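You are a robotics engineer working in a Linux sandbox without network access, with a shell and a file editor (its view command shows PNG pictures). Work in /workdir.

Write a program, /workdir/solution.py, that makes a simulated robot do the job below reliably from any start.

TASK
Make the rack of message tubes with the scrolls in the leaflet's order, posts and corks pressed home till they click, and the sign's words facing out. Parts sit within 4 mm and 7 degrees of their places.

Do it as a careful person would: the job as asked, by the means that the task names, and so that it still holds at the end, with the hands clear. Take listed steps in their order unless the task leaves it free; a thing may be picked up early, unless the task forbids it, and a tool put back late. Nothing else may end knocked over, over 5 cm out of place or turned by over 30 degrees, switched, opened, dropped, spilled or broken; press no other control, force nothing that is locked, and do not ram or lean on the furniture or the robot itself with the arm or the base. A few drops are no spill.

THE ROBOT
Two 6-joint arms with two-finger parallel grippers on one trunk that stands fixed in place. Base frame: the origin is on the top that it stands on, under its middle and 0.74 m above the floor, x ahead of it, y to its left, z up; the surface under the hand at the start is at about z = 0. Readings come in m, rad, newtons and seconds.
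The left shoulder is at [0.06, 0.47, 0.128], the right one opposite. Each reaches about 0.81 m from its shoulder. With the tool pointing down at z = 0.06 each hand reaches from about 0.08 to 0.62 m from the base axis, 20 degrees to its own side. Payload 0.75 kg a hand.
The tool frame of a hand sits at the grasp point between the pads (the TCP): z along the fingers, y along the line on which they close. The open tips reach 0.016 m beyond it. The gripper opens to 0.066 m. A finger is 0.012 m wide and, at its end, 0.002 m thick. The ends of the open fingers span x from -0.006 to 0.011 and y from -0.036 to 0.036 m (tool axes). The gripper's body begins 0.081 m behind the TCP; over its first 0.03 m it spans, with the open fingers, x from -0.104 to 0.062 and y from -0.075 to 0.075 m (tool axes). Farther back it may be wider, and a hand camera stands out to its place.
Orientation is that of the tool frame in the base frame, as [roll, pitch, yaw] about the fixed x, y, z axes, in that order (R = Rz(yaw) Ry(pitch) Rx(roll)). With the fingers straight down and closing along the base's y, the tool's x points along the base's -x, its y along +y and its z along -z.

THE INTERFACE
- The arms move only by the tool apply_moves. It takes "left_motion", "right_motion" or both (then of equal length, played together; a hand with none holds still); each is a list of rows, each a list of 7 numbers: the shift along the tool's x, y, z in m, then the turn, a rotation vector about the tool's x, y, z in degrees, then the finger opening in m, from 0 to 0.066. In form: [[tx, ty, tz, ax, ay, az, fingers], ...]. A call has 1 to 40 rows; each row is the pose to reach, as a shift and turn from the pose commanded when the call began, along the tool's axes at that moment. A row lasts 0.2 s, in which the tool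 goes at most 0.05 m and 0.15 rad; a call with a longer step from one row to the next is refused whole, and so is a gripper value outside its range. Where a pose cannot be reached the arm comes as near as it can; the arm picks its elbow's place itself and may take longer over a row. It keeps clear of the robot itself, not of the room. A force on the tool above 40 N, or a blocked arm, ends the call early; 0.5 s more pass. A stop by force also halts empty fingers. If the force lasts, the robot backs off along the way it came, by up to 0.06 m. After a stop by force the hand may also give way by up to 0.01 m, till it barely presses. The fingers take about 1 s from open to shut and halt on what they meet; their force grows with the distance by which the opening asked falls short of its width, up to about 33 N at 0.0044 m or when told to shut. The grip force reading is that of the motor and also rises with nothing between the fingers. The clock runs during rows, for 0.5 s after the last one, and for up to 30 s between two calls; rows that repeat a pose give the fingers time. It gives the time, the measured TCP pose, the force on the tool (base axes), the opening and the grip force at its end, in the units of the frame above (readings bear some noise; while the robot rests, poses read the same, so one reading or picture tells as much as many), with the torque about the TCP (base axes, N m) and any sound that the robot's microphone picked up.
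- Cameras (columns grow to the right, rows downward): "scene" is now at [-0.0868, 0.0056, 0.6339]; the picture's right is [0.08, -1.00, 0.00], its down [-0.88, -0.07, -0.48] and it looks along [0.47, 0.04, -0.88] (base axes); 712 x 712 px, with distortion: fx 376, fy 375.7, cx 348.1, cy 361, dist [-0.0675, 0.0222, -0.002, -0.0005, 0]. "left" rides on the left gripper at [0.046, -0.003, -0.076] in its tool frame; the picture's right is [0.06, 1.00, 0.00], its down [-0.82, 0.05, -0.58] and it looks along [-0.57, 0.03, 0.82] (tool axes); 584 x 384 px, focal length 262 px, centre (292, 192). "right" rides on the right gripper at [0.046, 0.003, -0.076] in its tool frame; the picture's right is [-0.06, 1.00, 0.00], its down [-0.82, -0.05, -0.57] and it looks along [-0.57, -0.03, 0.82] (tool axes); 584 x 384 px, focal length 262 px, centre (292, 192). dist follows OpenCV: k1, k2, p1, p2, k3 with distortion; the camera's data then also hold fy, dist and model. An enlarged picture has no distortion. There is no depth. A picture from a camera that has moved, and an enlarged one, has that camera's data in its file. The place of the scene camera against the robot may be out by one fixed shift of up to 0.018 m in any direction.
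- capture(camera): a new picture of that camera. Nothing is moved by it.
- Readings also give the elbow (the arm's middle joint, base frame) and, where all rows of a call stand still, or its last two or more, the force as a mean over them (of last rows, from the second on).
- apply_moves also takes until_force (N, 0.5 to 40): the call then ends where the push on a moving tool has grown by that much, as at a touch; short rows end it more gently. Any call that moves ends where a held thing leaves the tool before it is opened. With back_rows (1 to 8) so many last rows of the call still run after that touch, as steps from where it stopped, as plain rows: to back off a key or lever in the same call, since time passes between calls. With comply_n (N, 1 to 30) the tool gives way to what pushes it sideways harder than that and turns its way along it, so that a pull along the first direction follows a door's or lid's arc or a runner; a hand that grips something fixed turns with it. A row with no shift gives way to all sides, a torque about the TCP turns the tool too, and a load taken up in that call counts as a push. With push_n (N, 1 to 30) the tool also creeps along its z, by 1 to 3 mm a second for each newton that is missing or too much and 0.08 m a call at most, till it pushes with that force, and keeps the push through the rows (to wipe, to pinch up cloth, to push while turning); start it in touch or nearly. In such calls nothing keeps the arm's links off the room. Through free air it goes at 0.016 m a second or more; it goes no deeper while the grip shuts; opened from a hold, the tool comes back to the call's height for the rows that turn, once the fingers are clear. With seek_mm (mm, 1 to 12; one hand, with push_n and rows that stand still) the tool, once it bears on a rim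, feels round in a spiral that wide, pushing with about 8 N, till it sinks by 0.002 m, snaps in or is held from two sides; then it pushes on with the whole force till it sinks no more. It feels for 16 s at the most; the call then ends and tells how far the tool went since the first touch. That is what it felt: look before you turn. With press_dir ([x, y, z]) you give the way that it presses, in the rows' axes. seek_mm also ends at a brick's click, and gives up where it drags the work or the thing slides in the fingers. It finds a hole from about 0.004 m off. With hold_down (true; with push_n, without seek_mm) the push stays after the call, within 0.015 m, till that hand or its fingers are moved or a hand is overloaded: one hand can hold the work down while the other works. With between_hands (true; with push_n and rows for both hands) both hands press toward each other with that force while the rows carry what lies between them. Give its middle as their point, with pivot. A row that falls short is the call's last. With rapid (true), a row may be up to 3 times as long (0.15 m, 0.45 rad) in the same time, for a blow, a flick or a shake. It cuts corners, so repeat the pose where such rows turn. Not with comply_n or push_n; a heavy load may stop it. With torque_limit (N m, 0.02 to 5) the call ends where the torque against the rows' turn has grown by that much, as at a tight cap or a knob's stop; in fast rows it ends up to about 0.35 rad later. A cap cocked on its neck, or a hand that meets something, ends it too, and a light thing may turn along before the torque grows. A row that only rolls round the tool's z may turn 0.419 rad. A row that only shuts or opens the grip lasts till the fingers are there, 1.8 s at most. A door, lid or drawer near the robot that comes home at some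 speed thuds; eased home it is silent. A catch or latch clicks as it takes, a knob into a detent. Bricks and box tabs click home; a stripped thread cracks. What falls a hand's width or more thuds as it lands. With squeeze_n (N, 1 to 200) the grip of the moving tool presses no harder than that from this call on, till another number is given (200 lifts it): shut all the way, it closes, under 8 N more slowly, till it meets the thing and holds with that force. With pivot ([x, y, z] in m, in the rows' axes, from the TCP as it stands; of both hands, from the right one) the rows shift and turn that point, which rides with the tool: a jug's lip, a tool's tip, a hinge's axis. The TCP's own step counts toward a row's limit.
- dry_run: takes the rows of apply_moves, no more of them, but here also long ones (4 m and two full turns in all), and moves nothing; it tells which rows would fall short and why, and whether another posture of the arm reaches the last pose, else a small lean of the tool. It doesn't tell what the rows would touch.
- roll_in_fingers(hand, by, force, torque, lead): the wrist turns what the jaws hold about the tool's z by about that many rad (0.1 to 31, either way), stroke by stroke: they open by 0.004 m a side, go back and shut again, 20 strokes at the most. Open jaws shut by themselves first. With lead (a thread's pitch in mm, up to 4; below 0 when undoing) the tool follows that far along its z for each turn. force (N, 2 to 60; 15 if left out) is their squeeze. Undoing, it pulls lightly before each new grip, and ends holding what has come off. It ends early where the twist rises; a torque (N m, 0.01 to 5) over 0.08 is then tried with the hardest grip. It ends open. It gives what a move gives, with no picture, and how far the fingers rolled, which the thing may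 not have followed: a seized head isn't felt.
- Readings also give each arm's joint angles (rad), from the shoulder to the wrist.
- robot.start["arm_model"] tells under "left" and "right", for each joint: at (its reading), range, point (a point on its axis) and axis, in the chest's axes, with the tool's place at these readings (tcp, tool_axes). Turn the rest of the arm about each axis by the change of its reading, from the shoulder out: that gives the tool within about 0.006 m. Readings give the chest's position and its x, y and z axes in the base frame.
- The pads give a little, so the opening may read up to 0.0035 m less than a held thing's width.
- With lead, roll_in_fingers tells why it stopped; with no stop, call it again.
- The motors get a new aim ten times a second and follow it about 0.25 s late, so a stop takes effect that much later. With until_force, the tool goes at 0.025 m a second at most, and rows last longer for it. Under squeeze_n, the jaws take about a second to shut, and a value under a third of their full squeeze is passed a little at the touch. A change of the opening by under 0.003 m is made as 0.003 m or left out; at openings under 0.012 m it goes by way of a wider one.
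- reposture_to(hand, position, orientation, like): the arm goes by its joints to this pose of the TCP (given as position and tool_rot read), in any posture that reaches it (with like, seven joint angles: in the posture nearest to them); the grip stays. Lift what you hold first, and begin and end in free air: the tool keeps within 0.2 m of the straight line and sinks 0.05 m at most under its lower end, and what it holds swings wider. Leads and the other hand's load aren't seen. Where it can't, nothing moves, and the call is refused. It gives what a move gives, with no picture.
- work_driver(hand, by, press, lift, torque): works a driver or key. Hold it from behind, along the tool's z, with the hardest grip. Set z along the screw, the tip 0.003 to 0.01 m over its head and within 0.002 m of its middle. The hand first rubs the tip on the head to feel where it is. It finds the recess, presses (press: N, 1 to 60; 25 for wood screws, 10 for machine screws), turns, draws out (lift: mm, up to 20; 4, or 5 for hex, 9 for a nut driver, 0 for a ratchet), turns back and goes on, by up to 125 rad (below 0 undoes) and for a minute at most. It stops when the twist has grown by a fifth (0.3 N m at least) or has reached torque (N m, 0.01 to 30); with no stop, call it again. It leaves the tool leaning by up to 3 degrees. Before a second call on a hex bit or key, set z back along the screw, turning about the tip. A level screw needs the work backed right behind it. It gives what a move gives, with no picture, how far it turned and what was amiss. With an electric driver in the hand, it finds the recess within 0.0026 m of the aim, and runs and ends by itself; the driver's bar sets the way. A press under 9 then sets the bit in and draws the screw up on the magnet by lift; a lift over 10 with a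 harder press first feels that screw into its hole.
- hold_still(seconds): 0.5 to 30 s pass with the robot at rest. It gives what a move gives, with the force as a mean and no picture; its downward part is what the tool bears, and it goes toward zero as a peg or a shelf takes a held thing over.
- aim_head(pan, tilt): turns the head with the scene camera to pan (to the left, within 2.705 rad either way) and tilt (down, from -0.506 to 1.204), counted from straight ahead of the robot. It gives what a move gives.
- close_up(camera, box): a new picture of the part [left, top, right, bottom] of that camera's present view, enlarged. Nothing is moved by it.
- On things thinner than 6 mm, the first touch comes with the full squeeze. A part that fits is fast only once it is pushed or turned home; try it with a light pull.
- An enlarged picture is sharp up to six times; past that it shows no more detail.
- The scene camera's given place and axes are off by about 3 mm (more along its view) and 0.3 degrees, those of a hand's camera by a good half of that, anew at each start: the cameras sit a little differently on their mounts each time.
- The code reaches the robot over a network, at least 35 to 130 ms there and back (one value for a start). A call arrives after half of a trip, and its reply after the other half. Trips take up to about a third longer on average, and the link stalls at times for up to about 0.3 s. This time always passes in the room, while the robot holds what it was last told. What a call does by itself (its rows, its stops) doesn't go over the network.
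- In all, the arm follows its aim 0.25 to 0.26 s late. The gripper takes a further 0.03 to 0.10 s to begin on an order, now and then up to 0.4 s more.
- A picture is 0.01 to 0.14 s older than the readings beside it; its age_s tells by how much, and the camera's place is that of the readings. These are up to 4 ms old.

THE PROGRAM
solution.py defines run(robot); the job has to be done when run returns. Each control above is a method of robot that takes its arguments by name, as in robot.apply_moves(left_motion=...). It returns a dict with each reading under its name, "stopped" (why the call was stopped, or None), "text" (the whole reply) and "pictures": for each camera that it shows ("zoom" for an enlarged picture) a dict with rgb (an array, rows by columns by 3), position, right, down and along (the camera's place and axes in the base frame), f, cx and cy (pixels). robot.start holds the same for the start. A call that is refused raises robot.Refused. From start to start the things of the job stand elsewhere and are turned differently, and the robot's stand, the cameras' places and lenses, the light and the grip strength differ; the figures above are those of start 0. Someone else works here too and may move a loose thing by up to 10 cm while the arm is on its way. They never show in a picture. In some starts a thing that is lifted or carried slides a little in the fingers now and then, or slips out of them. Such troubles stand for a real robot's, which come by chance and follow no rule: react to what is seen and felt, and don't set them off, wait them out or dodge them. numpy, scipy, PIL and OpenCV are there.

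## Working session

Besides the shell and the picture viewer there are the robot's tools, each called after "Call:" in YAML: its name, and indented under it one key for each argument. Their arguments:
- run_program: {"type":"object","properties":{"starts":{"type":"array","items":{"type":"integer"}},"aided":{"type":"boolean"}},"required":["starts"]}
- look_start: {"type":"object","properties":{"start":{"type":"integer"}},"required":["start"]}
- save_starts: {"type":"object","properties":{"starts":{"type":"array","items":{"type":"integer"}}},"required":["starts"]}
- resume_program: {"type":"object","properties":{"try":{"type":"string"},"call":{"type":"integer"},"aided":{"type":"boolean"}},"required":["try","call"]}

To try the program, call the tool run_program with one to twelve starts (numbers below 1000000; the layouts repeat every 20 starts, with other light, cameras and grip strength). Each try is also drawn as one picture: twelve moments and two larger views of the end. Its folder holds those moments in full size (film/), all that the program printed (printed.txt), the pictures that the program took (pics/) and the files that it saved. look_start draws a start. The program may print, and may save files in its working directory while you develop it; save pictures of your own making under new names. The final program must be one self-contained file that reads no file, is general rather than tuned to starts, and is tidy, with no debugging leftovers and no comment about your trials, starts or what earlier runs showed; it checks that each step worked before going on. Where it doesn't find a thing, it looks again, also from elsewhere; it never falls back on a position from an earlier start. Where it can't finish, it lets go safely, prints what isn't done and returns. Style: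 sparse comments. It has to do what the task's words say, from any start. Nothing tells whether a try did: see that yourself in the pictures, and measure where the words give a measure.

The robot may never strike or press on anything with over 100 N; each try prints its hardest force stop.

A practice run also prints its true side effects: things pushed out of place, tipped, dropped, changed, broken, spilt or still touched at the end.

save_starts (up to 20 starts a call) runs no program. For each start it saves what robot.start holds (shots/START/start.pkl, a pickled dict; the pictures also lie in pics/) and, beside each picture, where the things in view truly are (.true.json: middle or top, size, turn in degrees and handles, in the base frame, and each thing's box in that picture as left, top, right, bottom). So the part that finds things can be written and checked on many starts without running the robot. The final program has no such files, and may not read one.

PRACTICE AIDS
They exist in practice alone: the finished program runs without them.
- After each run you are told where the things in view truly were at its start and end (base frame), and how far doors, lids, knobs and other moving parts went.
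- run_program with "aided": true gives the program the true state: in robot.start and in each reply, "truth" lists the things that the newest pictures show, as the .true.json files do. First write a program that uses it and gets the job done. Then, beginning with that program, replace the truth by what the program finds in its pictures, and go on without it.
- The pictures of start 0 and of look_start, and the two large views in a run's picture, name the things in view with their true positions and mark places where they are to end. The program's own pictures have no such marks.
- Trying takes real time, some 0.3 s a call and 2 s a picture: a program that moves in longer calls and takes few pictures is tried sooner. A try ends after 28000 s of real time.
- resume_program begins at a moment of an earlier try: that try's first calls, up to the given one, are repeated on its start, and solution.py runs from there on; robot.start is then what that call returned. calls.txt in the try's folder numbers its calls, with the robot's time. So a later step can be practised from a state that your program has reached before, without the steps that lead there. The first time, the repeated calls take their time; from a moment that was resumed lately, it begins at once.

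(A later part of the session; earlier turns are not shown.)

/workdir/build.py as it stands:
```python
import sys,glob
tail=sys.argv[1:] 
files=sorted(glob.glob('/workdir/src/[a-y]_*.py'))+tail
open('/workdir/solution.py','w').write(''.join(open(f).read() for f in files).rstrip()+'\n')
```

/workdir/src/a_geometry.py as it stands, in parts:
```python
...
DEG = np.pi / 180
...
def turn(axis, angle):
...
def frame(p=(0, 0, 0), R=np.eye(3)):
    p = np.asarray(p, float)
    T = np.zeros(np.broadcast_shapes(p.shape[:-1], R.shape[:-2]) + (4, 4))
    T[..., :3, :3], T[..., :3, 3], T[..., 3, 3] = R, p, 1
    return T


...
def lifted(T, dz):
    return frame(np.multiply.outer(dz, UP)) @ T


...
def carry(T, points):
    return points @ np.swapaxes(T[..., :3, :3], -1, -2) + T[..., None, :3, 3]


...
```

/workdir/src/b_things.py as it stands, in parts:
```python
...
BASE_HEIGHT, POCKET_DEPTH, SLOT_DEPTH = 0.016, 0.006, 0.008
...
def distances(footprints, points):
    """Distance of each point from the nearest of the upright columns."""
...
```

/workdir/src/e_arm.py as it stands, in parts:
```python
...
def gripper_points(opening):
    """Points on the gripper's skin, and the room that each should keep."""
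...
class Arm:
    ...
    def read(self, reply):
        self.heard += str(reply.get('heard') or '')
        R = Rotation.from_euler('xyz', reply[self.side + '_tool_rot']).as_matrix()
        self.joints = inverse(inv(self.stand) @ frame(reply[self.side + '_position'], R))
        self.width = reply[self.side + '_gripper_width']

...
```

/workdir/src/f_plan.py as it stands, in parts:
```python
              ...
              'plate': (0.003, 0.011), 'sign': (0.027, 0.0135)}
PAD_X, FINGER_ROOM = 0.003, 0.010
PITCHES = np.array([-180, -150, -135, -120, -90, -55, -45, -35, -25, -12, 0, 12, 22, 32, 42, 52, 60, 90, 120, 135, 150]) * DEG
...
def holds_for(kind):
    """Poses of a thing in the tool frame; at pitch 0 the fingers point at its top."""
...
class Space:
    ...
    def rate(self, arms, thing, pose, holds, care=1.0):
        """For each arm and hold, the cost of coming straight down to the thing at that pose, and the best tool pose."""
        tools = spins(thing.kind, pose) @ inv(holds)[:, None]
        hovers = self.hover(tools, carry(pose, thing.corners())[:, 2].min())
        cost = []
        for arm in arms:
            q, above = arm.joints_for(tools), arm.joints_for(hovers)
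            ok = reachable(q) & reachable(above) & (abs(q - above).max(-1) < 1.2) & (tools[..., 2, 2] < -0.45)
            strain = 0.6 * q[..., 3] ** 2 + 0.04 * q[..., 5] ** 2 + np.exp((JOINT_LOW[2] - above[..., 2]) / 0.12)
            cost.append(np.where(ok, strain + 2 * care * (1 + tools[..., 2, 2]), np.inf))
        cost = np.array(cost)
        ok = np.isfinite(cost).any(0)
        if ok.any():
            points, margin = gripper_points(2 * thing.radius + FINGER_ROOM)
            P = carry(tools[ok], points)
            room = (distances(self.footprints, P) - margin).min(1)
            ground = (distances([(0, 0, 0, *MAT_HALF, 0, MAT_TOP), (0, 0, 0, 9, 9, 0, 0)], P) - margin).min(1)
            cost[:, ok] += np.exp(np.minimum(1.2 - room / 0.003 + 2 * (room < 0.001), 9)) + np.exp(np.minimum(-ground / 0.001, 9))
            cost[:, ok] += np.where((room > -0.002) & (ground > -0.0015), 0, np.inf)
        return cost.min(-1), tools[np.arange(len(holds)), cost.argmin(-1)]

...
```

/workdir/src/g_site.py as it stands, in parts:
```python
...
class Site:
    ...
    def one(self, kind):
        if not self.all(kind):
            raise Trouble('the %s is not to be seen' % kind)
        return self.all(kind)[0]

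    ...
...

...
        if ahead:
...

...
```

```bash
        low, high = (distances(self.footprints, np.c_[xy, np.full(len(xy), z)]) for z in (0.0, 0.05))
        worth = np.minimum(low, 0.05) + np.minimum(high, 0.06) - 0.03 * abs(xy[:, 1]) - 0.02 * (floor_at(xy) == 0)
        free = (low > 0.024) & (abs((abs(xy) - MAT_HALF).max(1)) > 0.028)
        found = []
        while free.any() and len(found) < count:
            i = np.argmax(np.where(free, worth, -1))
            found.append((np.r_[xy[i], floor_at(xy[i])], min(low[i], abs((abs(xy[i]) - MAT_HALF).max()))))
            free &= norm(xy - xy[i], axis=1) > 0.075
        return found

    def resting_poses(self, thing, upright):
        """Poses in which the thing may be put down for a while: on its foot, or else in the other ways."""
        spots = self.spots(12)
        if upright:
            return [frame(p) for p, _ in spots] if thing.kind != 'scroll' else []
        roomy = [p for p, room in spots if room > thing.length / 2 + 0.012][:4]
        lying = [frame(p + thing.radius * UP, turn(2, a * DEG) @ turn(1, np.pi / 2)) @ frame([0, 0, -thing.length / 2])
                 for p in roomy for a in range(0, 360, 60)]
        if thing.kind == 'cork':
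            return [frame(p + thing.length * UP, turn(0, np.pi)) for p in roomy] + lying
        return lying

    def route(self, arm, goal):
        """Joint vias from the arm's aim to the goal that keep the gripper and its load off the things."""
        points, margin = gripper_points(max(arm.opening, 0.03))
        if arm.held:
            load = carry(arm.held.seat, arm.held.corners())
            points, margin = np.vstack([points, load]), np.r_[margin, np.zeros(len(load))]
        best = None
        for up, inward in ((0, 0), (0.02, 0), (0.04, 0.03), (0.06, 0.07), (0.08, 0.12), (0.10, 0.2)):
            between = np.linspace(arm.aim, goal, 5)[1:-1]
            T = arm.tool(between)
            vias = arm.joints_for(frame(up * UP + inward * unit((arm.shoulder - T[:, :3, 3]) * [1, 1, 0])) @ T)
            vias = [between[1]] if not up else list(vias[reachable(vias) & (abs(vias - between).max(1) < 1.2)])
            path = np.vstack([np.linspace(a, b, 8) for a, b in zip([arm.aim] + vias, vias + [goal])])[2:-2]
            room = (distances(self.footprints, carry(lifted(arm.tool(path), -0.008), points)) - margin).min()
            if best is None or room > best[0] + 0.002:
                best = room, vias + [goal]
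            if room > 0.008:
                break
        return best[1]


def plan(site, things, goal, care=1.0, without=()):
    """The first move on the cheapest way of one of the things to the goal, or with no goal onto its foot at a free spot.

    Gives the cost, the thing, the arm, the hold and the pose to take it to.
    """
    holds, arms = holds_for(things[0].kind), site.arms
    picks = np.array([site.space(t, *without).rate(arms, t, t.pose, holds)[0] for t in things])
    space = site.space(*things[:len(things) == 1], *without)
    ends = [goal] if goal is not None else site.space(*without, ahead=True).resting_poses(things[0], True)
    poses, costs = [], []
    for stage in range(3 if things[0].kind in ROUND and np.isfinite(picks).any() else 1):
        more = ends if stage == 0 else site.space(*without, ahead=True).resting_poses(things[0], stage == 1)
        poses += more
        costs += [space.rate(arms, things[0], pose, holds, care if stage == 0 else 1.0)[0] for pose in more]
        table = np.array(costs).reshape(-1, len(arms), len(holds))
        to_go = np.where(np.arange(len(poses)) < len(ends), 0, np.inf)
        for _ in range(4):
            onward = table + to_go[:, None, None]
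            via = TRANSFER_COST + (table + onward.min(0, initial=np.inf)).min((1, 2))
            to_go = np.minimum(to_go, via)
        total = picks + onward.min(0, initial=np.inf)
        if total.min() < picks.min() + (stage + 1) * (TRANSFER_COST + 1.5 * stage):
            break
    if not np.isfinite(total).any():
        return np.inf, None, None, None, None
    t, a, h = np.unravel_index(total.argmin(), total.shape)
    return total.min(), things[t], arms[a], holds[h], poses[onward[:, a, h].argmin()]


E
python3 - <<'E'
s=open('/workdir/src/g_site.py').read()
s=s.replace('''class Trouble(Exception):
    """A step can't be done."""


''','')
s=s.replace('''            self.things += find([self.scene], kind, 1, MAT_AREA, self.things)
''','''            self.things += find([self.scene], kind, 1, MAT_AREA, self.things)
        self.base = self.one('base')
        sign = Thing('sign', self.one('sign').pose).footprints()[0]
        self.stands = [(*self.one('plate').footprints()[0][:-1], MAT_TOP + PLATE_STAND),
                       (*sign[:2], 0, 0.012, 0.027, 0, MAT_TOP + 0.010)]
''')
a=s.index("    def footprints("); b=s.index("    def zoom(")
s=s[:a]+'''    def loose(self, kind, hue=None):
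        return [t for t in self.all(kind) if t.bearer is not self.base and hue in (None, t.hue)]

    def place(self, kind, y=0.0):
        """Where such a part ends."""
        return self.base.pose @ frame([SLOT_X if kind == 'sign' else ROW_X, y, SEAT_HEIGHT[kind]])

    def space(self, *without, ahead=False):
        """The room as it is without some things, or as it will be with the rack built."""
        fixed = [(*(self.origin @ [x, y, 0, 1])[:2], 0, 0, 0, r, top) for x, y, r, top in ROBOT_COLUMNS]
        things = [t for t in self.things if t not in without]
        if ahead:
            things += [Thing('plate', self.place('plate'))] + [Thing('cork', self.place('cork', y)) for y in POCKETS]
        return Space(things, fixed + self.stands)

'''+s[b:]
s=s.replace("route(arm, joints, self.footprints(arm.held))","self.space(arm.held).route(arm, joints)").replace("route(arm, arm.rest, self.footprints(arm.held))","self.space(arm.held).route(arm, arm.rest)")
s=s.replace('''# Places of the left hand''','''# Upright columns (x, y, radius, top) that hold the trunk and the arms' feet.
ROBOT_COLUMNS = [(0.03, 0, 0.03, 0.7), (0.03, 0, 0.055, 0.03), (0.06, 0.47, 0.125, 0.03), (0.06, -0.47, 0.125, 0.03),
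                 (0.06, 0.47, 0.08, 0.2), (0.06, -0.47, 0.08, 0.2)]
TUBE_SEAT = BASE_HEIGHT - POCKET_DEPTH
SEAT_HEIGHT = {'post': BASE_HEIGHT, 'plate': BASE_HEIGHT + POST_BODY, 'tube': TUBE_SEAT, 'scroll': TUBE_SEAT + 0.003,
               'cork': TUBE_SEAT + 0.076, 'sign': BASE_HEIGHT - SLOT_DEPTH}
# Places of the left hand''')
a=s.index("    def find_scrolls(")
s=s[:a]+'''    def find_scrolls(self):
        block = self.one('scroll block')
        for x, y, _ in HOLES['scroll block']:
            scroll = Thing('scroll', block.pose @ frame([x, y, HOLE_FLOOR]))
            upper = carry(scroll.pose, lattice([0], [-0.002, 0, 0.002], np.linspace(0.042, 0.058, 8)))
            scroll.hue = tuple(np.median(self.scene.sample(tones(self.scene), self.scene.project(upper)), 0))
            scroll.rest_on(block, scroll.pose)
            self.things.append(scroll)
        self.hues = [t.hue for t in self.all('scroll')]

    def survey(self):
        """Finds the loose parts anew."""
        views = [self.scene] + [view for arm in self.arms for view in self.tour(arm)]
        self.things = [t for t in self.things if t.bearer or t.kind not in ROUND]
        for kind, count in (('tube', 5), ('post', 2), ('cork', 5)):
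            if count > len(self.all(kind)):
                self.things += find(views, kind, count - len(self.all(kind)), WORK_AREA, self.things)
        for hue in self.hues:
            if not any(t.hue == hue for t in self.all('scroll')):
                self.things += find(views, 'scroll', 1, WORK_AREA, self.things, hue)


'''
open('/workdir/src/g_site.py','w').write(s)
E
cat > src/h_hands.py <<'E'
# ---------------------------------------------------------------- handling

SQUEEZE = {'post': 200, 'tube': 22, 'cork': 200, 'scroll': 10, 'plate': 200, 'sign': 22}
ROUND_SPAN = (0.04, 0.04, 0.015)


def lowest(thing, pose=None):
    return carry(thing.pose if pose is None else pose, thing.corners())[:, 2].min()


def rise(site, arm):
    """Lifts the hand straight up till it clears the parts."""
    hover = site.space(arm.held).hover(arm.pose, lowest(arm.held) if arm.held else 1.0)
    steps = lifted(arm.pose, np.linspace(0.01, hover[2, 3] - arm.pose[2, 3], 12))
    within = arm.joints_for(steps)[:, 2] > 0.4
    arm.line(steps[max(within.sum() - 1, 0)])


def come_over(site, arm, tool):
    low = lowest(arm.held, tool @ arm.held.seat) if arm.held else 1.0
    joints = arm.joints_for(site.space(arm.held).hover(tool, low))
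    site.travel(arm, joints + lead(joints, -0.5 * SHOULDER))


def tool_for(site, arm, thing, pose, hold, care=1.0):
    cost, tools = site.space(thing).rate([arm], thing, pose, hold[None], care)
    if not np.isfinite(cost).all():
        raise Setback('no room for the %s hand with the %s' % (arm.side, thing.kind))
    return tools[0, 0]


def alike(kind, pose, near):
    """Of the poses that look like this one, the one turned most like the near one."""
    R = near[:3, :3].T @ pose[:3, :3]
    spin = np.arctan2(R[0, 1] - R[1, 0], R[0, 0] + R[1, 1])
    return pose @ frame(R=turn(2, spin if kind in ROUND else np.pi * round(spin / np.pi)))


def see_hold(arm, view):
    """Measures how the thing sits in the fingers."""
    thing = arm.held
    pads = arm.pose @ frame([PAD_X, 0, GRIP_POINT[thing.kind][1]])
    firm = refit(thing, [view], [], prior_about(thing, pads, [0.001, 0.0006, 0.001], [0.006, 0.012, 0.006]), 0.003)
    seat = thing.seat
    slid = refit(thing, [view], [], prior_about(thing, pads, [0.005, 0.001, 0.005], [0.015, 0.15, 0.015]), 0.012)
    if slid < firm + 0.06:
        thing.seat = seat


def see_thing(site, arm, thing):
    view = arm.look(site.things)
    if thing.bearer:
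        prior = prior_about(thing, thing.pose, [0.002, 0.002, 0.001], [0.06, 0.06, 0.01])
    else:
        prior = rest_prior(thing)
    if refit(thing, [view], site.things, prior, 0.007) < 0.35:
        raise Setback('the %s is not where it was' % thing.kind)


def pick(site, arm, thing, hold):
    about = np.array([PAD_X, 0, GRIP_POINT[thing.kind][1]])
    tool = tool_for(site, arm, thing, thing.pose, hold)
    top = carry(thing.pose, thing.corners())[:, 2].max()
    arm.opening = 2 * thing.radius + FINGER_ROOM
    come_over(site, arm, tool)
    arm.line(lifted(tool, top + 0.035 - tool[2, 3]))
    see_thing(site, arm, thing)
    tool = tool_for(site, arm, thing, thing.pose, hold)
    arm.line(lifted(tool, top + 0.024 - tool[2, 3]))
    arm.line(lifted(tool, 0.005), 0.008)
    arm.align(tool, about, ROUND_SPAN, 0.0009, 6)
    if arm.sink(tool, about) > 0.003:
        raise Setback('the fingers met something above the %s' % thing.kind)
    thing.rest_on(arm, tool @ hold)
    arm.grip(0, squeeze_n=SQUEEZE[thing.kind])
    thing.rest_on(arm, tool @ hold)
    if not -0.0045 < arm.width - 2 * thing.radius < 0.002:
        thing.rest_on(None, tool @ hold)
        raise Setback('the fingers missed the %s' % thing.kind)
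    arm.held = thing
    grip = thing.seat @ frame([0, 0, GRIP_POINT[thing.kind][0]])
    pitch = Rotation.from_matrix(grip[:3, :3] @ hold[:3, :3].T).as_rotvec()[1]
    thing.seat = frame(grip[:3, 3] * [1, 0, 1], turn(1, pitch) @ hold[:3, :3]) @ frame([0, 0, -GRIP_POINT[thing.kind][0]])
    rise(site, arm)


def bring(site, arm, pose, gap, care=1.0):
    """Carries the held thing to the gap above the pose and looks at it there."""
    thing = arm.held
    tool = tool_for(site, arm, thing, pose, thing.seat, care)
    if norm(arm.error(tool, thing.seat[:3, 3]) * [1, 1, 0, 0.05, 0.05, 0.05]) > 0.012:
        if lowest(thing) < site.space(thing).clear - 0.01:
            rise(site, arm)
        come_over(site, arm, tool)
    arm.line(lifted(tool, gap))
    view = arm.look(site.things)
    see_hold(arm, view)
    return view


def holding(arm, pose):
    """The tool pose, near the present one, that has the held thing at the pose."""
    return alike(arm.held.kind, pose, arm.held.pose) @ inv(arm.held.seat)


def let_go(site, arm, bearer, pose):
    thing, arm.held = arm.held, None
    thing.rest_on(bearer, pose)
    arm.play([arm.aim - SHOULDER * max(0, (arm.aim - arm.joints - lead(arm.joints, 0.6))[1])])
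    arm.grip(2 * thing.radius + FINGER_ROOM - 0.002)
    rise(site, arm)


def put_down(site, arm, pose):
    thing = arm.held
    bring(site, arm, pose, 0.022)
    tool, about = holding(arm, pose), thing.seat[:3, 3]
    arm.line(lifted(tool, 0.006), 0.008)
    arm.align(tool, about, (0.15, 0.15, 0.015), 0.003, 4)
    arm.sink(lifted(tool, -0.004), about, 2.0)
    let_go(site, arm, None, frame([*(thing.at()[:2] - pose[:2, 3]), 0]) @ pose)


def fetch(site, kind, hue, goal, care):
    """Gets such a part into a hand that can take it to the goal, putting it down on the way where needed."""
    things = site.loose(kind, hue)
    for _ in range(6):
        if not things:
            raise Setback('no %s is to be seen' % kind)
        _, thing, arm, hold, pose = plan(site, things, goal, care)
        if thing is None:
            raise Setback('no %s can be gripped' % kind)
        pick(site, arm, thing, hold)
        if pose is goal:
            return arm
        put_down(site, arm, pose)
        things = [thing]
    raise Setback("the %s couldn't be gripped as it is needed" % kind)


def shelve(site, thing):
    """Stands the thing at a free spot; tells whether there was a way."""
    for _ in range(4):
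        _, found, arm, hold, pose = plan(site, [thing], None)
        if found is None:
            return False
        pick(site, arm, thing, hold)
        put_down(site, arm, pose)
        if thing.standing:
            return True
    return False


E
cat > src/i_job.py <<'E'
# ---------------------------------------------------------------- the steps

DOWN = -UP


def see_rack(site, views):
    site.base.pose = levelled(site.base.pose, MAT_TOP)
    if refit(site.base, views, site.things, weights([0.003, 0.003, 0.0004], [0.002, 0.002, 0.015]), 0.005) < 0.3:
        raise Setback('the base is not where it was')


def see_tube(site, view, y):
    """The pose of the mouth of the tube in that pocket; tubes lean a little."""
    tube = min((t for t in site.all('tube') if t.bearer is site.base), key=lambda t: abs(t.seat[1, 3] - y))
    tube.pose = site.place('tube', y)
    pivot = tube.pose @ frame([0, 0, 0.027])
    refit(tube, [view], site.things, prior_about(tube, pivot, [0.0008, 0.0008, 0.0006], [0.025, 0.025, 0.01]), 0.004)
    return tube.pose @ frame([0, 0, tube.length])


def rub(arm, goal, about, twist):
    """Feels round for the opening under a light push; tells whether the thing went in."""
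    centre = arm.pose
    for k in range(18):
        way = np.array([np.cos(2.4 * k), np.sin(2.4 * k), 0])
        away = arm.error(centre, about)[:3] * [1, 1, 0]
        arm.bear(2.5 * DOWN + way * (0.8 + 0.08 * k) + away * 300, about, twist * (-1) ** k * (0.8 + 0.08 * k))
        if -arm.error(goal, about)[2] < 0.0015:
            return True
        if norm(away) > 0.005:
            break
    return False


def enter(arm, mouth, depth, span=ROUND_SPAN, within=0.0005, twist=0.0):
    """Lowers the held thing through the pose at which it meets its opening, by that depth."""
    tool, about = holding(arm, mouth), arm.held.seat[:3, 3]
    arm.line(lifted(tool, 0.005), 0.008)
    arm.align(tool, about, span, within)
    goal = lifted(tool, -depth)
    return arm.sink(goal, about) < 0.0015 or rub(arm, goal, about, twist)


def press(arm, about):
    """Pushes down ever harder till the part clicks."""
    for force in (5, 8, 11, 14, 17, 20):
        if 'snap' in arm.heard:
            break
        arm.bear(force * DOWN, about)
    arm.bear(0 * DOWN, about)
    return 'snap' in arm.heard


def mount_post(site, arm, y):
    post = arm.held
    for _ in range(4):
        see_rack(site, [bring(site, arm, site.place('post', y), 0.028, CARE['post'])])
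        arm.heard = ''
        if enter(arm, lifted(site.place('post', y), 0.010), 0.007) and press(arm, post.seat[:3, 3]):
            site.base.riders.append(post)
            return let_go(site, arm, site.base, site.place('post', y))
    raise Setback("the post didn't click home")


def mount_plate(site, arm, y):
    plate = arm.held
    for _ in range(4):
        see_rack(site, [bring(site, arm, site.place('plate'), 0.028, CARE['plate'])])
        if enter(arm, lifted(site.place('plate'), 0.010), 0.009, (0.05, 0.02, 0.11), twist=0.11):
            site.base.riders.append(plate)
            return let_go(site, arm, site.base, site.place('plate'))
    raise Setback("the plate didn't go over the pins")


def mount_tube(site, arm, y):
    through = SEAT_HEIGHT['plate'] + 0.006 - TUBE_SEAT
    for _ in range(4):
        see_rack(site, [bring(site, arm, site.place('tube', y), through + 0.016, CARE['tube'])])
        seat = site.place('tube', y)
        if enter(arm, lifted(seat, through), 0.006) and enter(arm, lifted(seat, POCKET_DEPTH), POCKET_DEPTH - 0.001):
            arm.sink(lifted(arm.pose, -0.006), np.zeros(3), 2.0)
            return let_go(site, arm, site.base, seat)
    raise Setback("the tube didn't go into its pocket")


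def mount_scroll(site, arm, y):
    for _ in range(4):
        view = bring(site, arm, approach(site, 'scroll', y), SCROLL_DEPTH + 0.025, CARE['scroll'])
        see_rack(site, [view])
        mouth = see_tube(site, view, y)
        if enter(arm, mouth, 0.005, within=0.001):
            deep = holding(arm, mouth @ frame([0, 0, -SCROLL_DEPTH]))
            arm.line(deep, 0.008)
            if abs(arm.error(deep, np.zeros(3))[2]) < 0.006:
                return let_go(site, arm, site.base, site.place('scroll', y))
    raise Setback("the scroll didn't go into its tube")


def mount_cork(site, arm, y):
    cork = arm.held
    for _ in range(4):
        view = bring(site, arm, site.place('cork', y), 0.045, CARE['cork'])
        see_rack(site, [view])
        mouth = see_tube(site, view, y)
        arm.heard = ''
        if enter(arm, mouth, 0.004) and press(arm, cork.seat[:3, 3]):
            return let_go(site, arm, site.base, site.place('cork', y))
    raise Setback("the cork didn't click home")


def mount_sign(site, arm, y):
    for _ in range(4):
        see_rack(site, [bring(site, arm, approach(site, 'sign', y), 0.018, CARE['sign'])])
        if enter(arm, approach(site, 'sign', y), 0.004, (0.03, 0.02, 0.04), twist=0.03):
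            return let_go(site, arm, site.base, site.place('sign'))
    raise Setback("the sign didn't go into its slot")


SCROLL_DEPTH, SIGN_LEAN = 0.042, 9 * DEG
CARE = {'post': 5, 'plate': 3, 'tube': 2, 'scroll': 1, 'cork': 5, 'sign': 3}
MOUNT = {'post': mount_post, 'plate': mount_plate, 'tube': mount_tube, 'scroll': mount_scroll, 'cork': mount_cork,
         'sign': mount_sign}


def approach(site, kind, y):
    """The last pose in which such a part is held."""
    if kind == 'scroll':
        return lifted(site.place('tube', y), 0.085 - SCROLL_DEPTH)
    if kind == 'sign':
        return lifted(site.place('sign'), SLOT_DEPTH) @ frame(R=turn(1, -SIGN_LEAN))
    return site.place(kind, y)


def recover(site):
    for arm in site.arms:
        if arm.held and arm.width < 2 * arm.held.radius - 0.006:
            arm.held.rest_on(None, arm.held.pose)
            arm.held = None
        if arm.held:
            raise Trouble('still holding')
        if arm.aim is not arm.rest:
            arm.grip(max(arm.opening, arm.width + 0.008))
            rise(site, arm)
            site.park(arm)
            arm.reset()
    site.panorama()
    site.survey()


def persist(site, action, *arguments):
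    """Tries the action till it works, looking at everything anew after each setback."""
    for attempt in range(5):
        try:
            if attempt:
                recover(site)
            return action(site, *arguments)
        except Setback as why:
            print('setback:', why)
    raise Trouble('too many setbacks')


def install(site, kind, y, hue=None):
    MOUNT[kind](site, fetch(site, kind, hue, approach(site, kind, y), CARE[kind]), y)


def clear_behind(site):
    """Brings forward the parts that the finished rack would put out of reach."""
    for thing in site.loose('tube') + site.loose('cork'):
        others = site.loose('tube') + site.loose('cork')
        if site.space(*others, ahead=True).rate(site.arms, thing, thing.pose, holds_for(thing.kind))[0].min() > 3:
            shelve(site, thing)


def steps(site):
    order = [site.hues[k] for k in (1, 4, 0, 3, 2)]
    yield from ((install, 'post', y) for y in STUDS)
    yield clear_behind,
    yield install, 'plate', 0.0
    yield from ((install, 'tube', y) for y in POCKETS[::-1])
    yield from ((install, 'scroll', y, hue) for y, hue in zip(POCKETS, order))
    yield from ((install, 'cork', y) for y in POCKETS)
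    yield install, 'sign', 0.0


def run(robot):
    try:
        site = Site(robot)
        site.find_scrolls()
        site.survey()
        for step in steps(site):
            persist(site, *step)
        for arm in site.arms:
            site.park(arm)
    except Trouble as why:
        print('not done:', why)
E
cat > dev/devtail.py <<'E'


import sys,os,time,pickle,traceback,functools; sys.path.insert(0,'/workdir/dev')
import logwrap
np.set_printoptions(precision=1,suppress=True,linewidth=200)
ROBOT=None; LOG=[]; SITE=None
def calls(): return len(ROBOT.log)-1 if isinstance(ROBOT,logwrap.Rec) else ROBOT.i
def note(*a):
    t='[%d] '%calls()+' '.join('%.3g'%x if isinstance(x,(float,np.floating)) else str(x) for x in a)
    if isinstance(ROBOT,logwrap.Rec): open('notes.txt','a').write(t+'\n')
    else: LOG.append(t)
def picture(view,things,col=(255,0,0)):
    img=getattr(view,'img',None)
    for t in things: img=logwrap.draw(view,placed(t.pose,visible_edges(view,t,SITE.things if SITE and t.bearer not in SITE.arms else [])[0]),col,img=img)
    view.img=img; d='' if isinstance(ROBOT,logwrap.Rec) else '/workdir/v/'
    cv2.imwrite(d+'o%04d%s.jpg'%(calls(),'s'*(view.rgb.shape[1]!=584)),(view.rgb if img is None else img)[:,:,::-1],[1,92])
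def wrap(robot):
    global ROBOT
    ROBOT=robot if isinstance(robot,logwrap.Replay) else logwrap.Rec(robot); return ROBOT
def hook(owner,name):
    def deco(f):
        old=owner[name] if isinstance(owner,dict) else getattr(owner,name)
        new=lambda *a,**k: f(old,*a,**k)
        if isinstance(owner,dict): owner[name]=new
        else: setattr(owner,name,new)
    return deco
G=globals()
@hook(G,'refit')
def _(old,thing,views,others,prior,reach):
    c=frame([0,0,thing.length/2]); b=thing.pose@c; r=old(thing,views,others,prior,reach)
    note('  fit',thing.kind,'r%d'%(reach*1e3),offset(thing.pose@c,b)*1e3,r,'' if getattr(views[0],'located',1) else 'unlocated')
    for v in views: picture(v,[thing],(255,255,0) if reach>.01 else (255,0,0))
    return r
@hook(Arm,'align')
def _(old,s,goal,about,span,*a):
    n=calls(); r=old(s,goal,about,span,*a); J=s.motion(about); e=s.error(goal,about); z=e[2]; e-=J[:,1]*e[2]/J[2,1]; e[2]=z
    note('  align',r,calls()-n,e*1e3); return r
@hook(Arm,'sink')
def _(old,s,goal,about,*a):
    n=calls(); r=old(s,goal,about,*a); note('  sink',calls()-n,s.error(goal,about)*1e3,'push',s.push,s.heard); return r
@hook(Arm,'bear')
def _(old,s,f,about,*a):
    b=s.pose; old(s,f,about,*a); note('   bear',f,*a,-s.error(b,about)*1e3,s.heard)
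@hook(Arm,'grip')
def _(old,s,*a,**k):
    old(s,*a,**k); note('  grip',a[0]*1e3,s.width*1e3)
def tilt(T): return round(np.arccos(-T[2,2])/DEG)
@hook(G,'plan')
def _(old,site,things,goal,*a,**k):
    t=time.process_time(); r=old(site,things,goal,*a,**k)
    if r[1]: note('PLAN',r[1].kind,'cost',r[0],r[2].side,'from',r[1].middle*1e3,'up %.1f'%r[1].pose[2,2],'pitch',round(np.arctan2(-r[3][0,2],-r[3][2,2])/DEG),'goal' if r[4] is goal else (r[4][:3,3]*1e3,round(r[4][2,2])),'cpu %.1f'%(time.process_time()-t))
    else: note('PLAN none',things[0].kind)
    return r
@hook(Site,'survey')
def _(old,s,*a):
    global SITE; SITE=s
    r=old(s,*a); note('SURVEY',' '.join('%s%s:%.2f'%(t.kind[0],(t.middle*1e3).round().astype(int),t.score) for t in s.things if t.kind in ROUND and not t.bearer and hasattr(t,'score'))); picture(s.scene,s.things); return r
@hook(G,'recover')
def _(old,s):
    note('RECOVER'); return old(s)
@hook(Setback,'__init__')
def _(old,s,*a):
    old(s,*a); note('SETBACK',*a)
def dump(site,k):
    keep=site.robot,site.scene; site.robot=site.scene=None
    for a in site.arms: a.robot=None
    try: open('state%02d_%d.pkl'%(k,calls()),'wb').write(logwrap.dumps(site,G))
    finally:
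        site.robot,site.scene=keep
        for a in site.arms: a.robot=keep[0]
STEP=[0]
@hook(G,'persist')
def _(old,site,action,*a):
    if isinstance(ROBOT,logwrap.Rec): dump(site,STEP[0]); ROBOT.save()
    note('STEP',STEP[0],*a[:2]); STEP[0]+=1
    return old(site,action,*a)
@hook(G,'run')
def _(old,robot):
    global SITE
    robot=wrap(robot)
    try:
        if os.path.exists('/workdir/dev/resume.txt') and robot.start['t']>1:
            f=[l for l in open('/workdir/dev/resume.txt').read().split() if abs(pickle.load(open(os.path.dirname(l)+'/log.pkl','rb'))[int(l[:-4].split('_')[-1])][2]['t']-robot.start['t'])<.2][0]
            site=SITE=logwrap.loads(open(f,'rb').read(),G); site.robot=robot; STEP[0]=int(os.path.basename(f)[5:7])
            for a in site.arms: a.robot=robot
            for step in list(steps(site))[STEP[0]:]: persist(site,*step)
            for a in site.arms: site.park(a)
        else: old(robot)
    except Trouble as e: print('not done',e)
    finally: robot.save()
E
cat >> dev/logwrap.py <<'E'
import io
def dumps(obj,G):
    class P(pickle.Pickler):
        def persistent_id(s,o):
            if isinstance(o,type) and G.get(o.__name__) is o and o.__name__ in ('Site','Thing','Arm','View','Space'): return o.__name__
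        def reducer_override(s,o):
            if type(o).__name__ in ('Site','Thing','Arm','View','Space'): return _new,(type(o),),o.__dict__
            return NotImplemented
    f=io.BytesIO(); P(f).dump(obj); return f.getvalue()
def _new(c): return c.__new__(c)
def loads(b,G):
    class U(pickle.Unpickler):
        def persistent_load(s,n): return G[n]
    return U(io.BytesIO(b)).load()
E
python3 build.py dev/devtail.py; cat > dev/u9.py <<'E'
import sys; sys.path.insert(0,'/workdir/dev')
exec(open('/workdir/solution.py').read())
for d in ('007_start1','008_start0','008_start2','008_start3'):
    r=wrap(logwrap.Replay('/workdir/runs/'+d,stop=60))
    site=Site(r); site.find_scrolls(); site.survey()
    site.robot=site.scene=None
    for a in site.arms: a.robot=None
    site=logwrap.loads(logwrap.dumps(site,G),G)
    for st in steps(site):
        if len(st)==1:
            for t in site.loose('tube')+site.loose('cork'):
                c=site.space(*site.loose('tube'),*site.loose('cork'),ahead=True).rate(site.arms,t,t.pose,holds_for(t.kind))[0].min()
                if c>3:
                    c,_,_,_,p=plan(site,[t],None)
                    if p is not None: t.pose=p
            continue
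        kind,y=st[1:3]; hue=st[3] if len(st)>3 else None
        c,t,*_=plan(site,site.loose(kind,hue),approach(site,kind,y),CARE[kind])
        (t or site.loose(kind,hue)[0]).rest_on(site.base,site.place(kind,y))
    print('\n'.join(l[5:] for l in LOG)); LOG.clear()
    if len(sys.argv)>1: break
E
python3 dev/u9.py 1
```

```text
SURVEY t[-15 232  53]:1.04 t[125 383  52]:1.02 t[118 138  53]:1.00 t[  2 290  53]:0.96 t[135  76  53]:0.85 p[-97 197  19]:1.18 p[-88 152  19]:1.07 c[ 106 -102   20]:1.34 c[ -43 -281   20]:1.33 c[136 332  20]:1.32 c[-18 370  20]:1.08 c[ 83 -12  21]:1.00
PLAN post cost 7.56 left from [-87.6 151.6  18.8] up -0.0 pitch 90 (array([-42.5, 191.7,  19. ]), 0) cpu 1.2
PLAN post cost 4.23 left from [-96.7 197.5  19. ] up -0.0 pitch -35 goal cpu 1.0
PLAN cork cost 0.557 left from [ 82.7 -12.3  20.5] up 1.0 pitch 22 (array([-190.,   70.,    0.]), 1) cpu 0.8
PLAN plate cost 0.942 left from [-95.3   0.1  21.6] up 1.0 pitch 12 goal cpu 0.0
PLAN tube cost 1.01 left from [125.3 382.8  52.2] up 1.0 pitch 32 goal cpu 0.3
PLAN tube cost 0.676 left from [  1.9 290.   53.1] up 1.0 pitch 22 goal cpu 0.3
PLAN tube cost 0.502 left from [-15.5 231.8  53.5] up 1.0 pitch 12 goal cpu 0.2
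PLAN tube cost 0.269 left from [118.  138.1  53.3] up 1.0 pitch 12 goal cpu 0.1
PLAN tube cost 0.602 left from [134.9  76.1  52.8] up 1.0 pitch 22 goal cpu 0.1
PLAN scroll cost 1.56 right from [  72.  -306.9   46.1] up 1.0 pitch -35 goal cpu 0.1
PLAN scroll cost 0.879 right from [  72.1 -165.9   46. ] up 1.0 pitch 32 goal cpu 0.1
PLAN scroll cost 0.603 right from [  72.  -353.9   46.1] up 1.0 pitch 22 goal cpu 0.1
PLAN scroll cost 0.414 right from [  72.1 -212.9   46.1] up 1.0 pitch 12 goal cpu 0.1
PLAN scroll cost 0.286 right from [  72.1 -259.9   46.1] up 1.0 pitch 12 goal cpu 0.1
PLAN cork cost 0.411 left from [-18.2 370.1  20.5] up 1.0 pitch 0 goal cpu 0.4
PLAN cork cost 0.541 left from [-190.    70.    10.5] up 1.0 pitch 0 goal cpu 0.3
PLAN cork cost 0.709 left from [135.6 331.8  20.1] up 1.0 pitch 12 goal cpu 0.2
PLAN cork cost 0.71 right from [ -42.7 -281.1   19.6] up 1.0 pitch 12 goal cpu 0.2
PLAN cork cost 1.12 right from [ 106.  -101.9   19.8] up 1.0 pitch 12 goal cpu 0.1
PLAN none sign
```

```bash
cd /workdir && cat >> dev/u9.py <<'E'
sign=site.one('sign'); H=holds_for('sign')
for lean in (6,9,12,15):
  for op in (.005,.0125):
    pose=lifted(site.place('sign'), SLOT_DEPTH) @ frame(R=turn(1, -lean*DEG))
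    pts,m=gripper_points(op); P=carry(pose@inv(H),pts)
    print(lean,op,distances(site.space(sign).footprints,P).min(1)[::2]*1e3)
print(site.space(sign).rate(site.arms,sign,pose,H)[0])
print(site.space(sign).rate(site.arms,sign,frame([-.095,-.24,.01]),H)[0])
E
python3 dev/u9.py 1 | tail -12
```

```text
6 0.005 [-4.9  1.3  2.2  3.2  1.9  1.8  1.1]
6 0.0125 [-4.9 -1.5 -1.3  1.9 -1.8 -1.8 -2.1]
9 0.005 [-3.1  3.7  6.3  7.1  6.4  4.8  3.4]
9 0.0125 [-3.1  0.4  2.6  3.9  2.7  2.2 -0.3]
12 0.005 [-1.6  6.1  8.7  9.6  8.8  7.2  5.6]
12 0.0125 [-1.6  2.6  5.   6.3  5.1  4.4  2. ]
15 0.005 [-0.3  8.5 11.  12.1 11.1  9.7  7.3]
15 0.0125 [-0.3  5.1  7.4  8.8  7.5  6.7  4.4]
[[inf inf inf 2.  inf 1.1 0.5 0.8 0.8 1.8 1.1 inf 2.5 inf]
 [inf inf 2.  inf 1.1 inf 1.2 1.3 inf 0.8 inf 1.1 inf 2.5]]
[[inf inf inf inf inf inf inf inf inf inf inf inf inf inf]
 [1.1 0.5 0.6 0.3 0.3 0.1 0.3 0.  0.3 0.2 0.5 0.4 0.7 0.9]]
```

```bash
cd /workdir && python3 - <<'E'
s=open('src/f_plan.py').read()
s=s.replace("PAD_X, FINGER_ROOM = 0.003, 0.010","OPENING = {'post': 0.028, 'tube': 0.034, 'cork': 0.035, 'scroll': 0.024, 'plate': 0.056, 'sign': 0.0125}\nPAD_X = 0.003")
s=s.replace("gripper_points(2 * thing.radius + FINGER_ROOM)","gripper_points(OPENING[thing.kind])")
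open('src/f_plan.py','w').write(s)
s=open('src/h_hands.py').read()
s=s.replace("2 * thing.radius + FINGER_ROOM - 0.002","OPENING[thing.kind]").replace("2 * thing.radius + FINGER_ROOM","OPENING[thing.kind]")
open('src/h_hands.py','w').write(s)
s=open('src/i_job.py').read()
s=s.replace("0.042, 9 * DEG","0.042, 10 * DEG")
open('src/i_job.py','w').write(s)
s=open('dev/u9.py').read()
open('dev/u9.py','w').write(s[:s.index("sign=site.one")])
E
python3 build.py dev/devtail.py; python3 dev/u9.py | grep -v -e scroll -e 'SURV' | tail -48 | cut -c1-130 | grep -v 'cost 0\.'
```

```text
PLAN cork cost 1.14 right from [ 106.  -101.9   19.8] up 1.0 pitch 12 goal cpu 0.1
PLAN sign cost 21.7 right from [ -95.  -239.7   24.9] up 1.0 pitch -12 goal cpu 0.0
PLAN post cost 3.68 left from [-94.9 372.9  19.2] up 0.0 pitch -35 goal cpu 0.8
PLAN post cost 4.96 left from [-179.8   91.7   11.3] up 0.1 pitch -45 goal cpu 0.8
PLAN tube cost 1.02 left from [145.  103.9  53.2] up 1.0 pitch 32 goal cpu 0.2
PLAN tube cost 2.83 left from [141.7 459.   12.2] up -0.0 pitch -45 goal cpu 0.8
PLAN tube cost 7.39 left from [192.2 102.2  12.5] up -0.0 pitch 135 (array([-78.7, 286.8,  22. ]), 0) cpu 1.0
PLAN cork cost 2.08 left from [123.8  40.1  19.7] up 1.0 pitch 22 goal cpu 0.1
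PLAN cork cost 8.08 right from [  43.1 -417.3   14.4] up -0.2 pitch -90 (array([ -35.2, -170.9,   22.7]), 0) cpu 1.5
PLAN sign cost 2.01 right from [ -95.1 -239.8   24.9] up 1.0 pitch 0 goal cpu 0.0
PLAN post cost 5.68 left from [-148.1  -50.6   18.8] up 0.0 pitch -55 (array([-130.,  320.,   10.]), 1) cpu 0.8
PLAN post cost 6.91 left from [-172.7   -0.5   14. ] up -0.4 pitch 90 (array([-125.,  250.,   19.]), 0) cpu 1.1
PLAN tube cost 1 right from [119.6 -30.   52.6] up 1.0 pitch 32 goal cpu 0.2
PLAN tube cost 3.07 left from [162.7 104.2  24. ] up 0.2 pitch 42 goal cpu 0.8
PLAN tube cost 3.35 left from [ 12.7 450.6  13.3] up 0.0 pitch 52 goal cpu 0.8
PLAN cork cost 1.38 right from [  97.  -113.8   19.8] up 1.0 pitch 12 goal cpu 0.2
PLAN cork cost 4.46 left from [ 31.9 159.2  19.9] up 1.0 pitch -25 goal cpu 1.0
PLAN none cork
PLAN sign cost 21.8 right from [ -95.  -239.8   24.9] up 1.0 pitch -12 goal cpu 0.0
PLAN post cost 5.51 left from [-151.    87.    18.5] up -0.0 pitch 60 (array([-90., 360.,  10.]), 1) cpu 1.0
PLAN post cost 7.45 left from [-127.4  303.6   18.8] up -0.0 pitch 90 (array([-37.5, 221.7,  19. ]), 0) cpu 1.3
PLAN tube cost 1.03 left from [-40.1 292.1  53.4] up 1.0 pitch 32 goal cpu 0.3
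PLAN tube cost 7.8 left from [222.  287.7  11.4] up -0.0 pitch 120 (array([-28.7, 316.8,  22. ]), 0) cpu 1.3
PLAN cork cost 3.01 left from [130.8   8.1  19.9] up 1.0 pitch 32 goal cpu 0.1
PLAN sign cost 21.8 right from [ -95.  -239.8   24.9] up 1.0 pitch -12 goal cpu 0.0
```

Call:
run_program:
  starts: [0,1,3]
  aided: true

```text
start 0: the program ran to its end; ended at 126 s after 90 calls; force stops 0; side effects: tubes post0 is still touched; tubes post0 does not stay where it was left; picture: runs/010_start0/film.png
truly, at the start (base frame, m): rack top plate middle [0.27, 0.015, 0.021], turned -90.0 degrees; message tube middle [0.475, 0.343, 0.053], turned 100.0 degrees; pink message scroll middle [0.437, -0.292, 0.046], turned -90.0 degrees; message tube middle [0.507, 0.474, 0.012], turned -176.0 degrees; yellow message scroll middle [0.437, -0.151, 0.046], turned -90.0 degrees; message tube middle [0.396, 0.298, 0.053], turned 178.0 degrees; green message scroll middle [0.437, -0.339, 0.046], turned -90.0 degrees; message tube middle [0.509, 0.118, 0.053], turned 161.0 degrees; blue message scroll middle [0.437, -0.198, 0.046], turned -90.0 degrees; message tube middle [0.481, 0.172, 0.053], turned -111.0 degrees; purple message scroll middle [0.437, -0.245, 0.046], turned -90.0 degrees; rack sign middle [0.27, -0.225, 0.025], turned -90.0 degrees; rack post middle [0.185, 0.107, 0.011], turned -71.0 degrees; rack post middle [0.27, 0.388, 0.019], turned 162.0 degrees; cork stopper middle [0.389, 0.345, 0.021], turned -18.0 degrees; cork stopper middle [0.514, 0.279, 0.021], turned 39.0 degrees
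truly, at the end (base frame, m): rack top plate middle [0.27, 0.015, 0.021], turned -90.0 degrees; message tube middle [0.475, 0.343, 0.053], turned 100.0 degrees; pink message scroll middle [0.437, -0.292, 0.046], turned -90.0 degrees; message tube middle [0.507, 0.474, 0.012], turned -176.0 degrees; yellow message scroll middle [0.437, -0.151, 0.046], turned -90.0 degrees; message tube middle [0.396, 0.298, 0.053], turned 178.0 degrees; green message scroll middle [0.437, -0.339, 0.046], turned -90.0 degrees; message tube middle [0.509, 0.118, 0.053], turned 161.0 degrees; blue message scroll middle [0.437, -0.198, 0.046], turned -90.0 degrees; message tube middle [0.481, 0.172, 0.053], turned -111.0 degrees; purple message scroll middle [0.437, -0.245, 0.046], turned -90.0 degrees; rack sign middle [0.27, -0.225, 0.025], turned -90.0 degrees; rack post middle [0.386, -0.094, 0.078], turned -159.0 degrees; rack post middle [0.372, 0.117, 0.051], turned -104.0 degrees; cork stopper middle [0.389, 0.345, 0.021], turned -18.0 degrees; cork stopper middle [0.514, 0.279, 0.021], turned 39.0 degrees
setback: the base is not where it was
not done: still holding

start 1: the program ran to its end; ended at 181 s after 129 calls; force stops 0; side effects: tubes post0 is still touched; picture: runs/010_start1/film.png
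truly, at the start (base frame, m): rack top plate middle [0.27, 0.015, 0.021], turned -90.0 degrees; message tube middle [0.371, 0.306, 0.053], turned -169.0 degrees; pink message scroll middle [0.437, -0.292, 0.046], turned -90.0 degrees; message tube middle [0.489, 0.397, 0.053], turned 82.0 degrees; yellow message scroll middle [0.437, -0.151, 0.046], turned -90.0 degrees; message tube middle [0.351, 0.247, 0.053], turned 26.0 degrees; green message scroll middle [0.437, -0.339, 0.046], turned -90.0 degrees; message tube middle [0.483, 0.153, 0.053], turned 164.0 degrees; blue message scroll middle [0.437, -0.198, 0.046], turned -90.0 degrees; message tube middle [0.5, 0.091, 0.053], turned 12.0 degrees; purple message scroll middle [0.437, -0.245, 0.046], turned -90.0 degrees; rack sign middle [0.27, -0.225, 0.025], turned -90.0 degrees; rack post middle [0.277, 0.167, 0.019], turned 40.0 degrees; rack post middle [0.268, 0.212, 0.019], turned 153.0 degrees; cork stopper middle [0.501, 0.347, 0.021], turned 47.0 degrees; cork stopper middle [0.351, 0.386, 0.021], turned 54.0 degrees
truly, at the end (base frame, m): rack top plate middle [0.27, 0.015, 0.021], turned -90.0 degrees; message tube middle [0.371, 0.306, 0.053], turned -169.0 degrees; pink message scroll middle [0.437, -0.292, 0.046], turned -90.0 degrees; message tube middle [0.489, 0.397, 0.053], turned 82.0 degrees; yellow message scroll middle [0.437, -0.151, 0.046], turned -90.0 degrees; message tube middle [0.351, 0.247, 0.053], turned 26.0 degrees; green message scroll middle [0.437, -0.339, 0.046], turned -90.0 degrees; message tube middle [0.483, 0.153, 0.053], turned 164.0 degrees; blue message scroll middle [0.437, -0.198, 0.046], turned -90.0 degrees; message tube middle [0.5, 0.091, 0.053],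 turned 11.0 degrees; purple message scroll middle [0.437, -0.245, 0.046], turned -90.0 degrees; rack sign middle [0.27, -0.225, 0.025], turned -90.0 degrees; rack post middle [0.387, 0.128, 0.082], turned -80.0 degrees; rack post middle [0.267, 0.214, 0.019], turned 123.0 degrees; cork stopper middle [0.501, 0.347, 0.021], turned 47.0 degrees; cork stopper middle [0.351, 0.386, 0.021], turned 54.0 degrees
setback: the base is not where it was
not done: still holding

start 3: the program ran to its end; ended at 215 s after 143 calls; force stops 0; side effects: tubes top is still touched; tubes top does not stay where it was left; picture: runs/010_start3/film.png
truly, at the start (base frame, m): rack top plate middle [0.27, 0.015, 0.021], turned -90.0 degrees; message tube middle [0.491, 0.413, 0.053], turned 81.0 degrees; pink message scroll middle [0.437, -0.292, 0.046], turned -90.0 degrees; message tube middle [0.584, 0.303, 0.012], turned 84.0 degrees; yellow message scroll middle [0.437, -0.151, 0.046], turned -90.0 degrees; message tube middle [0.325, 0.308, 0.053], turned -26.0 degrees; green message scroll middle [0.437, -0.339, 0.046], turned -90.0 degrees; message tube middle [0.49, 0.114, 0.053], turned -2.0 degrees; blue message scroll middle [0.437, -0.198, 0.046], turned -90.0 degrees; message tube middle [0.447, 0.119, 0.053], turned -109.0 degrees; purple message scroll middle [0.437, -0.245, 0.046], turned -90.0 degrees; rack sign middle [0.27, -0.225, 0.025], turned -90.0 degrees; rack post middle [0.214, 0.102, 0.019], turned -5.0 degrees; rack post middle [0.237, 0.319, 0.019], turned -140.0 degrees; cork stopper middle [0.346, 0.376, 0.021], turned -38.0 degrees; cork stopper middle [0.392, 0.29, 0.021], turned 95.0 degrees
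truly, at the end (base frame, m): rack top plate middle [0.388, 0.014, 0.095], turned -90.0 degrees; message tube middle [0.491, 0.413, 0.053], turned 81.0 degrees; pink message scroll middle [0.437, -0.292, 0.046], turned -90.0 degrees; message tube middle [0.584, 0.303, 0.012], turned 84.0 degrees; yellow message scroll middle [0.437, -0.151, 0.046], turned -90.0 degrees; message tube middle [0.325, 0.308, 0.053], turned -26.0 degrees; green message scroll middle [0.437, -0.339, 0.046], turned -90.0 degrees; message tube middle [0.49, 0.114, 0.053], turned -2.0 degrees; blue message scroll middle [0.437, -0.198, 0.046], turned -90.0 degrees; message tube middle [0.447, 0.119, 0.053], turned -109.0 degrees; purple message scroll middle [0.437, -0.245, 0.046], turned -90.0 degrees; rack sign middle [0.27, -0.225, 0.025], turned -90.0 degrees; rack post middle [0.386, 0.128, 0.051], turned 65.0 degrees; rack post middle [0.386, -0.092, 0.051], turned 125.0 degrees; cork stopper middle [0.346, 0.376, 0.021], turned -38.0 degrees; cork stopper middle [0.392, 0.29, 0.021], turned 95.0 degrees
setback: the base is not where it was
not done: still holding
```

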